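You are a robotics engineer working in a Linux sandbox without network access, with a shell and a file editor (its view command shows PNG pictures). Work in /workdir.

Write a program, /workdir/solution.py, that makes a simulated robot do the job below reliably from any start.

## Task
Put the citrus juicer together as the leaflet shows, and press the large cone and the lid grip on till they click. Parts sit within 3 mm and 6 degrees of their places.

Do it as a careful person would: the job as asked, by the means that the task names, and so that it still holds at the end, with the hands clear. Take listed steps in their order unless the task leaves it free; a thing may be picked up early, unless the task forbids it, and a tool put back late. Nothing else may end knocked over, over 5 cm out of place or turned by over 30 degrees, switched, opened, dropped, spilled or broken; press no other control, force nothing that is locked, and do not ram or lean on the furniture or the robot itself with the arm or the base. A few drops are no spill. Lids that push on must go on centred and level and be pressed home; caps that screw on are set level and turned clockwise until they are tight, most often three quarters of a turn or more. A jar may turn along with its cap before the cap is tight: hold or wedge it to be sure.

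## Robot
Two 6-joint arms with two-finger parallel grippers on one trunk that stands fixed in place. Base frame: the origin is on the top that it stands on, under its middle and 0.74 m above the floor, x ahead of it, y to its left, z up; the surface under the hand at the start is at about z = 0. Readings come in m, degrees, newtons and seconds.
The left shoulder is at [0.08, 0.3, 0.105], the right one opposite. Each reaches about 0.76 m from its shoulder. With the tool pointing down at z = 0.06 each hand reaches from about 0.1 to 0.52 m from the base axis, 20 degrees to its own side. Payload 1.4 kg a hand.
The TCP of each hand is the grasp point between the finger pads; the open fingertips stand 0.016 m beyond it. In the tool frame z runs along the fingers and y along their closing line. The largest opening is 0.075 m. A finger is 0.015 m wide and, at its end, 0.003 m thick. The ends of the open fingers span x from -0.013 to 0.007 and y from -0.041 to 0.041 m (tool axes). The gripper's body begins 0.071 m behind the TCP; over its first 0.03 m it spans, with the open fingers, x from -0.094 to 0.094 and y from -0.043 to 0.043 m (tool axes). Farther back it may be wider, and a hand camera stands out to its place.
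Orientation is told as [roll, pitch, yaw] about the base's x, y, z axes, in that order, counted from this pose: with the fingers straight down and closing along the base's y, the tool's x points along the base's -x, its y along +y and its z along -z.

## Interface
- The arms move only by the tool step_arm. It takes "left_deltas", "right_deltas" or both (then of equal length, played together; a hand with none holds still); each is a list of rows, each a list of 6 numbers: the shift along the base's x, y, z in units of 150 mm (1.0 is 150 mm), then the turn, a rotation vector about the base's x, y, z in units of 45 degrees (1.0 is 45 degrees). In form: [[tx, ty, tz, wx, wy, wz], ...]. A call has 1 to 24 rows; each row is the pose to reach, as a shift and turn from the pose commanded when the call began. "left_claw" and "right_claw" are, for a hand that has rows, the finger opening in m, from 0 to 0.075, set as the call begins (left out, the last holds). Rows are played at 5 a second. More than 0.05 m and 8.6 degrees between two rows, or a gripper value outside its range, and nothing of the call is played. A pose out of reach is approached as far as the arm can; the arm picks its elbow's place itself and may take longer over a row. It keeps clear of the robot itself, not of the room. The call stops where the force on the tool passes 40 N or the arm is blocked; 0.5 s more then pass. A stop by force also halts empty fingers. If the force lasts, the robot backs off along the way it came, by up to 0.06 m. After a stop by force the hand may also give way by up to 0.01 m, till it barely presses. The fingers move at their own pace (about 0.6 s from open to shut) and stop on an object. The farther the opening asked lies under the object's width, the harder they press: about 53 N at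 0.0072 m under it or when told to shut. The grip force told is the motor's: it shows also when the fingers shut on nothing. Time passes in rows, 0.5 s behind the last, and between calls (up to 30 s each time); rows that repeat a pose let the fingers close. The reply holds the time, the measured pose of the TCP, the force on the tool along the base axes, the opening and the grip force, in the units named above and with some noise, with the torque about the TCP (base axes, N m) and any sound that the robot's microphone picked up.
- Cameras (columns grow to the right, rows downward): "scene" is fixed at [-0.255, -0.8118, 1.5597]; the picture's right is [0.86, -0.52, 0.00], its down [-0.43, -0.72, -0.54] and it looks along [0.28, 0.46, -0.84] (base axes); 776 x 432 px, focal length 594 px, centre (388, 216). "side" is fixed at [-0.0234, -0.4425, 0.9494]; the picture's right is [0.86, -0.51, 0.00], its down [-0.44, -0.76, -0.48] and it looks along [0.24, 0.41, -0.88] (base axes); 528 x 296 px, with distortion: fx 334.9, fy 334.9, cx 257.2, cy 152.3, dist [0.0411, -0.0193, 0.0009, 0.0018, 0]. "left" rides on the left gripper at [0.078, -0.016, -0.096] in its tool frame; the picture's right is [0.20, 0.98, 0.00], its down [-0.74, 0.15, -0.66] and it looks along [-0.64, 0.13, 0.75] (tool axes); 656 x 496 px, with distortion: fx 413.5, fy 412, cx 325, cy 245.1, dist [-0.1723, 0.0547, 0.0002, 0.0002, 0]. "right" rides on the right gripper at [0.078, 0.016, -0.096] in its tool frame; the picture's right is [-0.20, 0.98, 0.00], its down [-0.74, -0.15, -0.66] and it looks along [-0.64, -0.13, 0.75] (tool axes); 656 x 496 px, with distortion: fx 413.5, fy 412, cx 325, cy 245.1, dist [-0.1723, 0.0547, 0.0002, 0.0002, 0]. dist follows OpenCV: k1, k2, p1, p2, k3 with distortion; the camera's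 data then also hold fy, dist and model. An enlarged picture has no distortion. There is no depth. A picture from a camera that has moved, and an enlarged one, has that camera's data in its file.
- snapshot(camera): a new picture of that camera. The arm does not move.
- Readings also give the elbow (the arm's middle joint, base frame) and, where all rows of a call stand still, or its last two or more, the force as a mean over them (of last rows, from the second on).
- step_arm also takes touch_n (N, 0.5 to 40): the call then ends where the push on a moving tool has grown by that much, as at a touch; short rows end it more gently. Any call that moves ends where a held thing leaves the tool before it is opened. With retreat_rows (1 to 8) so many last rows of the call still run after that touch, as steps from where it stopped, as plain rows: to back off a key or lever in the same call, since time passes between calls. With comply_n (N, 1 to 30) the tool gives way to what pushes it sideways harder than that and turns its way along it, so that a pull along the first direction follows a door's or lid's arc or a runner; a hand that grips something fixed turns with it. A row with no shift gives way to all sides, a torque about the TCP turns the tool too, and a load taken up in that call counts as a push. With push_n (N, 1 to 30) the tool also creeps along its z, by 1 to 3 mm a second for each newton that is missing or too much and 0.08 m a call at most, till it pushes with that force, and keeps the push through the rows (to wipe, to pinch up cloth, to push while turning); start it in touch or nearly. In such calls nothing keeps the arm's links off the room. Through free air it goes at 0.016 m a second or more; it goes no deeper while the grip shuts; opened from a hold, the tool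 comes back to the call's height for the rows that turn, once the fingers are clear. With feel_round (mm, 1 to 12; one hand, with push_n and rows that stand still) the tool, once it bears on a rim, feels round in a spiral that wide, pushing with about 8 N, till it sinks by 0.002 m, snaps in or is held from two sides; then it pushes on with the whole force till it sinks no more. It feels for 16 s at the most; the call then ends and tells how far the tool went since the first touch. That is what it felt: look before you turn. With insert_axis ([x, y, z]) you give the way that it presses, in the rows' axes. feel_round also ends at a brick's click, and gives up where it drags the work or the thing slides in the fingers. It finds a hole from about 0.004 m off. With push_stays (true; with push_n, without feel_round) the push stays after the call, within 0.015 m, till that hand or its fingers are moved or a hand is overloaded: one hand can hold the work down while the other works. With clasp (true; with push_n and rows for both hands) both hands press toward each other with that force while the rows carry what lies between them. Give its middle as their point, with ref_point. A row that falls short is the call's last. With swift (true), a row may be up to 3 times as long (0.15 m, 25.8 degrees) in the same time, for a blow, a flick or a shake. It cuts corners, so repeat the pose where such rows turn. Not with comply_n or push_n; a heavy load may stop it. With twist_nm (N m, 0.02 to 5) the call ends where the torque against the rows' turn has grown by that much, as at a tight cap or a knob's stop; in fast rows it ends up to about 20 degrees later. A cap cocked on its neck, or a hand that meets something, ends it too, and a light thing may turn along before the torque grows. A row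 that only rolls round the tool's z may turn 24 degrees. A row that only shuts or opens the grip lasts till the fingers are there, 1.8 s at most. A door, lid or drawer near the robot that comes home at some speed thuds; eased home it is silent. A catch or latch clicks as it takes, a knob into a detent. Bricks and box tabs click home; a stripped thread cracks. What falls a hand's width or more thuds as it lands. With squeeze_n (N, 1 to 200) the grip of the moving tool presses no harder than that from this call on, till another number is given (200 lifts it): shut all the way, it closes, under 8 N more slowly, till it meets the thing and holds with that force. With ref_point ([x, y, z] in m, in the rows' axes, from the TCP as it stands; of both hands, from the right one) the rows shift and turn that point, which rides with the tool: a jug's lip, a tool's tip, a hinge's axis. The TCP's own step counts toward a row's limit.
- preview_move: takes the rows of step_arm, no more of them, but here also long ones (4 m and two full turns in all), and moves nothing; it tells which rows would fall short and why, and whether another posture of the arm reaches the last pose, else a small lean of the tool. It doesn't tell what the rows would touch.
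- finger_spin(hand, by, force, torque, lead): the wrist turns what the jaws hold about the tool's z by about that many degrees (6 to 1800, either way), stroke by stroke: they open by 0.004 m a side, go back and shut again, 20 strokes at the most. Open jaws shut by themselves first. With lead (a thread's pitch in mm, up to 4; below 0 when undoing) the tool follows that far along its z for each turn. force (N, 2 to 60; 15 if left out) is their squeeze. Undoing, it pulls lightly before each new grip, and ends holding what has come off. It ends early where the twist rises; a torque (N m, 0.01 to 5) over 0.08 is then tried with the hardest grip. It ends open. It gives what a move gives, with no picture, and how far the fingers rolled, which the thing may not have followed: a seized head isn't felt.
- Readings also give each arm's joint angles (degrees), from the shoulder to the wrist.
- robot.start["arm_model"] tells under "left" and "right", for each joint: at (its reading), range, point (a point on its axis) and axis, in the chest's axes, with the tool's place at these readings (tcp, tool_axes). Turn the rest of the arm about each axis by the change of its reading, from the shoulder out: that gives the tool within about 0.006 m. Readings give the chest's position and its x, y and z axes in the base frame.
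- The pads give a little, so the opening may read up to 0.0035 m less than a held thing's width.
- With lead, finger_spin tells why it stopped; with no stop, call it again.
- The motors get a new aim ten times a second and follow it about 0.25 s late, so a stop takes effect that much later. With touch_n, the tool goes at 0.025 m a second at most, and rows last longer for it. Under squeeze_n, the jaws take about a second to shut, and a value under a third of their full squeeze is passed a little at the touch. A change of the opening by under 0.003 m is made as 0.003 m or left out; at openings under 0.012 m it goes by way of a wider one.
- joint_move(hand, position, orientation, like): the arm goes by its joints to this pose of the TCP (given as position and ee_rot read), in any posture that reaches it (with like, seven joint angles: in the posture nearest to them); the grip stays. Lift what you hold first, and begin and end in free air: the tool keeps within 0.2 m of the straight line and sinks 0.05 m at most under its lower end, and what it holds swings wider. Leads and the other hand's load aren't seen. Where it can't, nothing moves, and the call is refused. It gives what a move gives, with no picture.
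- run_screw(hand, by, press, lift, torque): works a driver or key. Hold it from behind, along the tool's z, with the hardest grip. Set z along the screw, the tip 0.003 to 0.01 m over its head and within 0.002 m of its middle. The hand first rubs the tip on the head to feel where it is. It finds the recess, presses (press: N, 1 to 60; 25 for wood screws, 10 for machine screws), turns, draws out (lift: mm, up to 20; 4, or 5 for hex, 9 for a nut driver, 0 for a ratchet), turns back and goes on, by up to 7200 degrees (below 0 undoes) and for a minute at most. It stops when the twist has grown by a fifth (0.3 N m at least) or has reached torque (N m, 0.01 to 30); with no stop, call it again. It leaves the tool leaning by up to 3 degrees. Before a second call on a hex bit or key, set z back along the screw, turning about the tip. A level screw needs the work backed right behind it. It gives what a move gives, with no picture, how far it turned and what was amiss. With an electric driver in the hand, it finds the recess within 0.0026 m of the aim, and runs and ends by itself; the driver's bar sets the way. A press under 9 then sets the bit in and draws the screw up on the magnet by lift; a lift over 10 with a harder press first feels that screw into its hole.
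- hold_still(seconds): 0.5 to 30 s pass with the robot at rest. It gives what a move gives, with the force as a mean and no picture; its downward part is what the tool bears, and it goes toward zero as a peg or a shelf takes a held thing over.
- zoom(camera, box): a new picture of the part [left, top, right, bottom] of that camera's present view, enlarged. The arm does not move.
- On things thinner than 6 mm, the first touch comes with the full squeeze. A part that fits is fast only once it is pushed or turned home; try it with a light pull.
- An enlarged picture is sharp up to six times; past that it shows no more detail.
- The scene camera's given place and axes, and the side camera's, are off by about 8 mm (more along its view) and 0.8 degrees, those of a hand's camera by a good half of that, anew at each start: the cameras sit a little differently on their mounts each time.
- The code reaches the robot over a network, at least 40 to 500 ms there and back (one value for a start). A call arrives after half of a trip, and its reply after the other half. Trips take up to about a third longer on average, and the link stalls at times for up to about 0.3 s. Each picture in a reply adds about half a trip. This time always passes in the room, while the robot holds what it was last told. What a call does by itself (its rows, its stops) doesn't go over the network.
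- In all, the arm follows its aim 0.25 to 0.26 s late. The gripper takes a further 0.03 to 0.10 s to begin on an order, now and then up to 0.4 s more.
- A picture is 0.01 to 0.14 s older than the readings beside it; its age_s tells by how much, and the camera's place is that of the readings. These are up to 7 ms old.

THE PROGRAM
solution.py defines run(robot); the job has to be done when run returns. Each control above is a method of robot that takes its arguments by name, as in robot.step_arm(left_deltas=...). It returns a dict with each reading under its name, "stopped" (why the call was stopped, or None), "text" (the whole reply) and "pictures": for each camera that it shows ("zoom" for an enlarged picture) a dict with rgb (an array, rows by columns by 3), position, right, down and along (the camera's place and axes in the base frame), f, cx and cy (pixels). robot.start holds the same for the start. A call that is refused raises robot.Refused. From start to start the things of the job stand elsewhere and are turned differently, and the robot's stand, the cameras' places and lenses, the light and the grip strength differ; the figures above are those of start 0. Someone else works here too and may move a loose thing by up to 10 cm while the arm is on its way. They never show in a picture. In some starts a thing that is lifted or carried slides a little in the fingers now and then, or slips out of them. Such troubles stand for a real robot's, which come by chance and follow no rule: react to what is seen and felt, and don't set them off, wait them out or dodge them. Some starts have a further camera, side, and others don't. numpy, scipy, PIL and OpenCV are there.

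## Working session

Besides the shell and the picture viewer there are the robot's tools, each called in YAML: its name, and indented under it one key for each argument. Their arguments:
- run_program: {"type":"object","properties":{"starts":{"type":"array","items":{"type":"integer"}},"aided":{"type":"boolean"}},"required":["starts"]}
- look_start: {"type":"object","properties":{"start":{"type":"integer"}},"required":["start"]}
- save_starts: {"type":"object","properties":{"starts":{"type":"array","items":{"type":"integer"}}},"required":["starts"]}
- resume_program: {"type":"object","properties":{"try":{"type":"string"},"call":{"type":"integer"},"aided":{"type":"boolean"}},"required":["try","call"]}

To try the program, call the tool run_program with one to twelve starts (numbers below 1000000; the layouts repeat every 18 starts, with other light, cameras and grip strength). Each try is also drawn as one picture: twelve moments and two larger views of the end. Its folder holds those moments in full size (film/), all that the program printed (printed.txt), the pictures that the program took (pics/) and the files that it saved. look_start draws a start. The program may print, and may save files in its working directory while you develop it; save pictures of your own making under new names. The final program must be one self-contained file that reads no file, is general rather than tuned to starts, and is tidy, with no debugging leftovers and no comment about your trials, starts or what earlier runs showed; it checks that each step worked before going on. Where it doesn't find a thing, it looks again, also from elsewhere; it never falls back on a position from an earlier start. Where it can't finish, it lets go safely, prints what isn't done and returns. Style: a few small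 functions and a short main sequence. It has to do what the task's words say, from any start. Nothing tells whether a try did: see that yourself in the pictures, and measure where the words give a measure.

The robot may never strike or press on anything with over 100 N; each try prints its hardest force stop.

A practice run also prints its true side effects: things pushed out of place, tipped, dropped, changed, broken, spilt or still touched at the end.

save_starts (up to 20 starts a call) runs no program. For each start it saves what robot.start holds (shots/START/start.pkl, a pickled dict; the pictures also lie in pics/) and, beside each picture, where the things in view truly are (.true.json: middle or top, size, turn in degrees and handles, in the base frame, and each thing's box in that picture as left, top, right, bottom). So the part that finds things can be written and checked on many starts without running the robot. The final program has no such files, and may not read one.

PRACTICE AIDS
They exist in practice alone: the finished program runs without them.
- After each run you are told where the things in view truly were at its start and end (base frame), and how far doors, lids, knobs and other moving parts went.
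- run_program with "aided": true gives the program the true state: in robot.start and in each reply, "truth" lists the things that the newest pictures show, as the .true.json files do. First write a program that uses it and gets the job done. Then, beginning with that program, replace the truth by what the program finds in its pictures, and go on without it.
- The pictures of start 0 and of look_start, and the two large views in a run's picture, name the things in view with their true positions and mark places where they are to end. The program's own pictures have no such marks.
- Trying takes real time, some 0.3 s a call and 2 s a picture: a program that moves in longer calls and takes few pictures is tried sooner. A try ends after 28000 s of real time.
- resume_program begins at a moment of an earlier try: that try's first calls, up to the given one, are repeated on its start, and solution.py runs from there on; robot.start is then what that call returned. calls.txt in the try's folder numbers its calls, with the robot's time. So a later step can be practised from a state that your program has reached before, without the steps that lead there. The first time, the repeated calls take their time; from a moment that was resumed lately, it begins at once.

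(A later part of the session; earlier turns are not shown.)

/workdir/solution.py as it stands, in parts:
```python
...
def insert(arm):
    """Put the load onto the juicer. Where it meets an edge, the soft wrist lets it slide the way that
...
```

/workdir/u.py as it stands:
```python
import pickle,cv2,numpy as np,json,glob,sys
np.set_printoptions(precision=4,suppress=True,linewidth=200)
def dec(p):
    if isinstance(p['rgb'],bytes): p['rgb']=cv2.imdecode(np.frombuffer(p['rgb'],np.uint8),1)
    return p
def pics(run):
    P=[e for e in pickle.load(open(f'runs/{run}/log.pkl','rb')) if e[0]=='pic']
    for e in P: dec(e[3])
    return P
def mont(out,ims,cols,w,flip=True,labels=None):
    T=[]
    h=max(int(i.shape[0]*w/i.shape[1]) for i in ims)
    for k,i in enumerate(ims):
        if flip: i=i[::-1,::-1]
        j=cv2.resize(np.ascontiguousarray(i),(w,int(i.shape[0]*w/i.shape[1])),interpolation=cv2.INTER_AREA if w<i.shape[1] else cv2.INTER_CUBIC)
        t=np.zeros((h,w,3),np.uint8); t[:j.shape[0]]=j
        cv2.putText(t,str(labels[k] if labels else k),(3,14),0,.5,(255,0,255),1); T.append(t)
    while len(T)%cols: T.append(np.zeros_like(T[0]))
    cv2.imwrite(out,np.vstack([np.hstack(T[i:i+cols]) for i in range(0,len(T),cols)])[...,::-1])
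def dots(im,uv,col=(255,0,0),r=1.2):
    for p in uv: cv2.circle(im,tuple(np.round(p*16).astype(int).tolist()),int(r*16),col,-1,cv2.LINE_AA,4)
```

```bash
cd /workdir && cmp solution.py final_038.py && cmp solution.py runs/039_start263/solution.py && cmp solution.py runs/038_start240/solution.py && echo "same file" && grep -H . runs/03[89]_*/printed.txt | sed 's/runs\///; s/\/printed.txt//' && cat > /tmp/e.py <<'E'
import sys,os; sys.path.insert(0,'/workdir')
from u import *
ims=[];lab=[]
for s in range(252,264):
    f=max(glob.glob(f'runs/039_start{s}/pics/*.png'),key=lambda f:int(os.path.basename(f).split('_')[0]))
    im=cv2.imread(f); ims.append((255*(im/max(np.percentile(im,99),60)).clip(0,1)**.7).astype(np.uint8)); lab.append(str(s))
mont('v/a.png',ims,6,240,labels=lab)
E
python /tmp/e.py
```

```text
same file
038_start241:the lid is not where it was; trying again
038_start243:the strainer slipped out; trying again
038_start243:the strainer is not where it was; trying again
038_start246:the lid slipped out; trying again
038_start248:the lid slipped out; trying again
038_start249:the pulp disc is not where it was; trying again
038_start249:the lid slipped out; trying again
038_start250:the lid slipped out; trying again
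039_start252:the lid slipped out; trying again
039_start252:the lid slipped out; trying again
039_start259:the pulp disc slipped out; trying again
039_start261:the large cone is not where it was; trying again
039_start262:the large cone slipped out; trying again
039_start262:the large cone is not where it was; trying again
```

View /workdir/v/a.png

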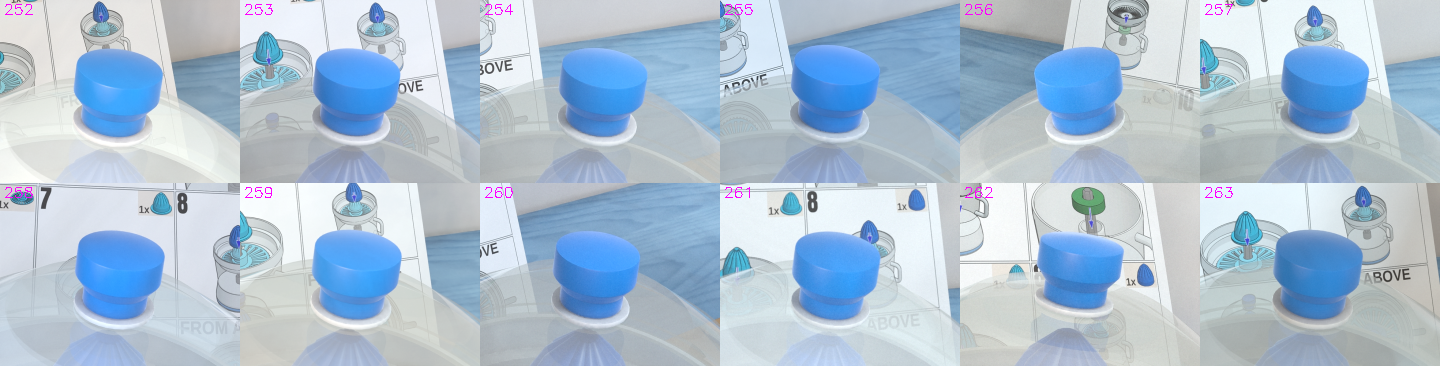

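View /workdir/runs/039_start262/film.png

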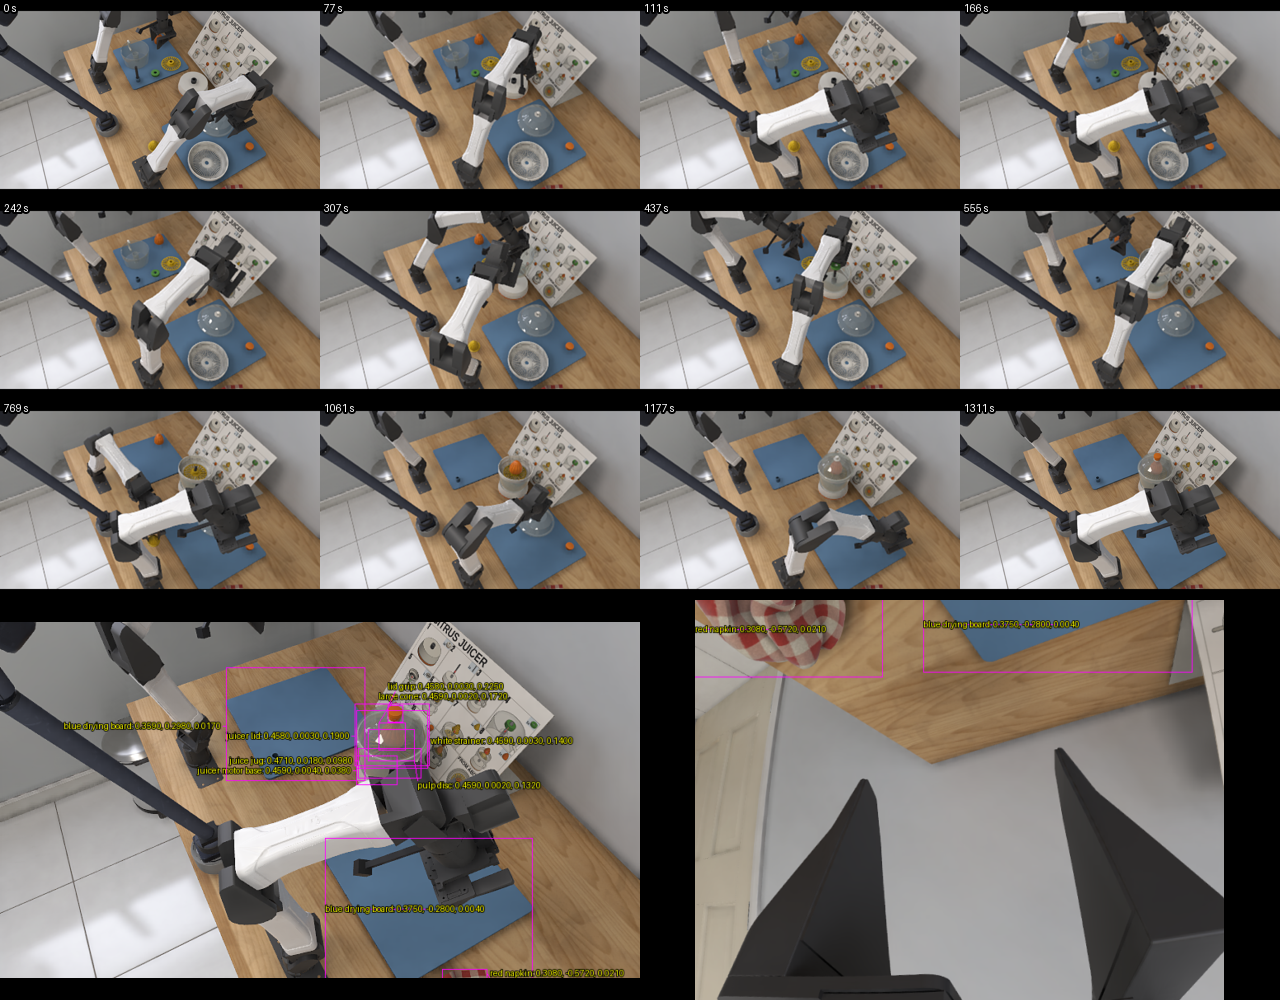

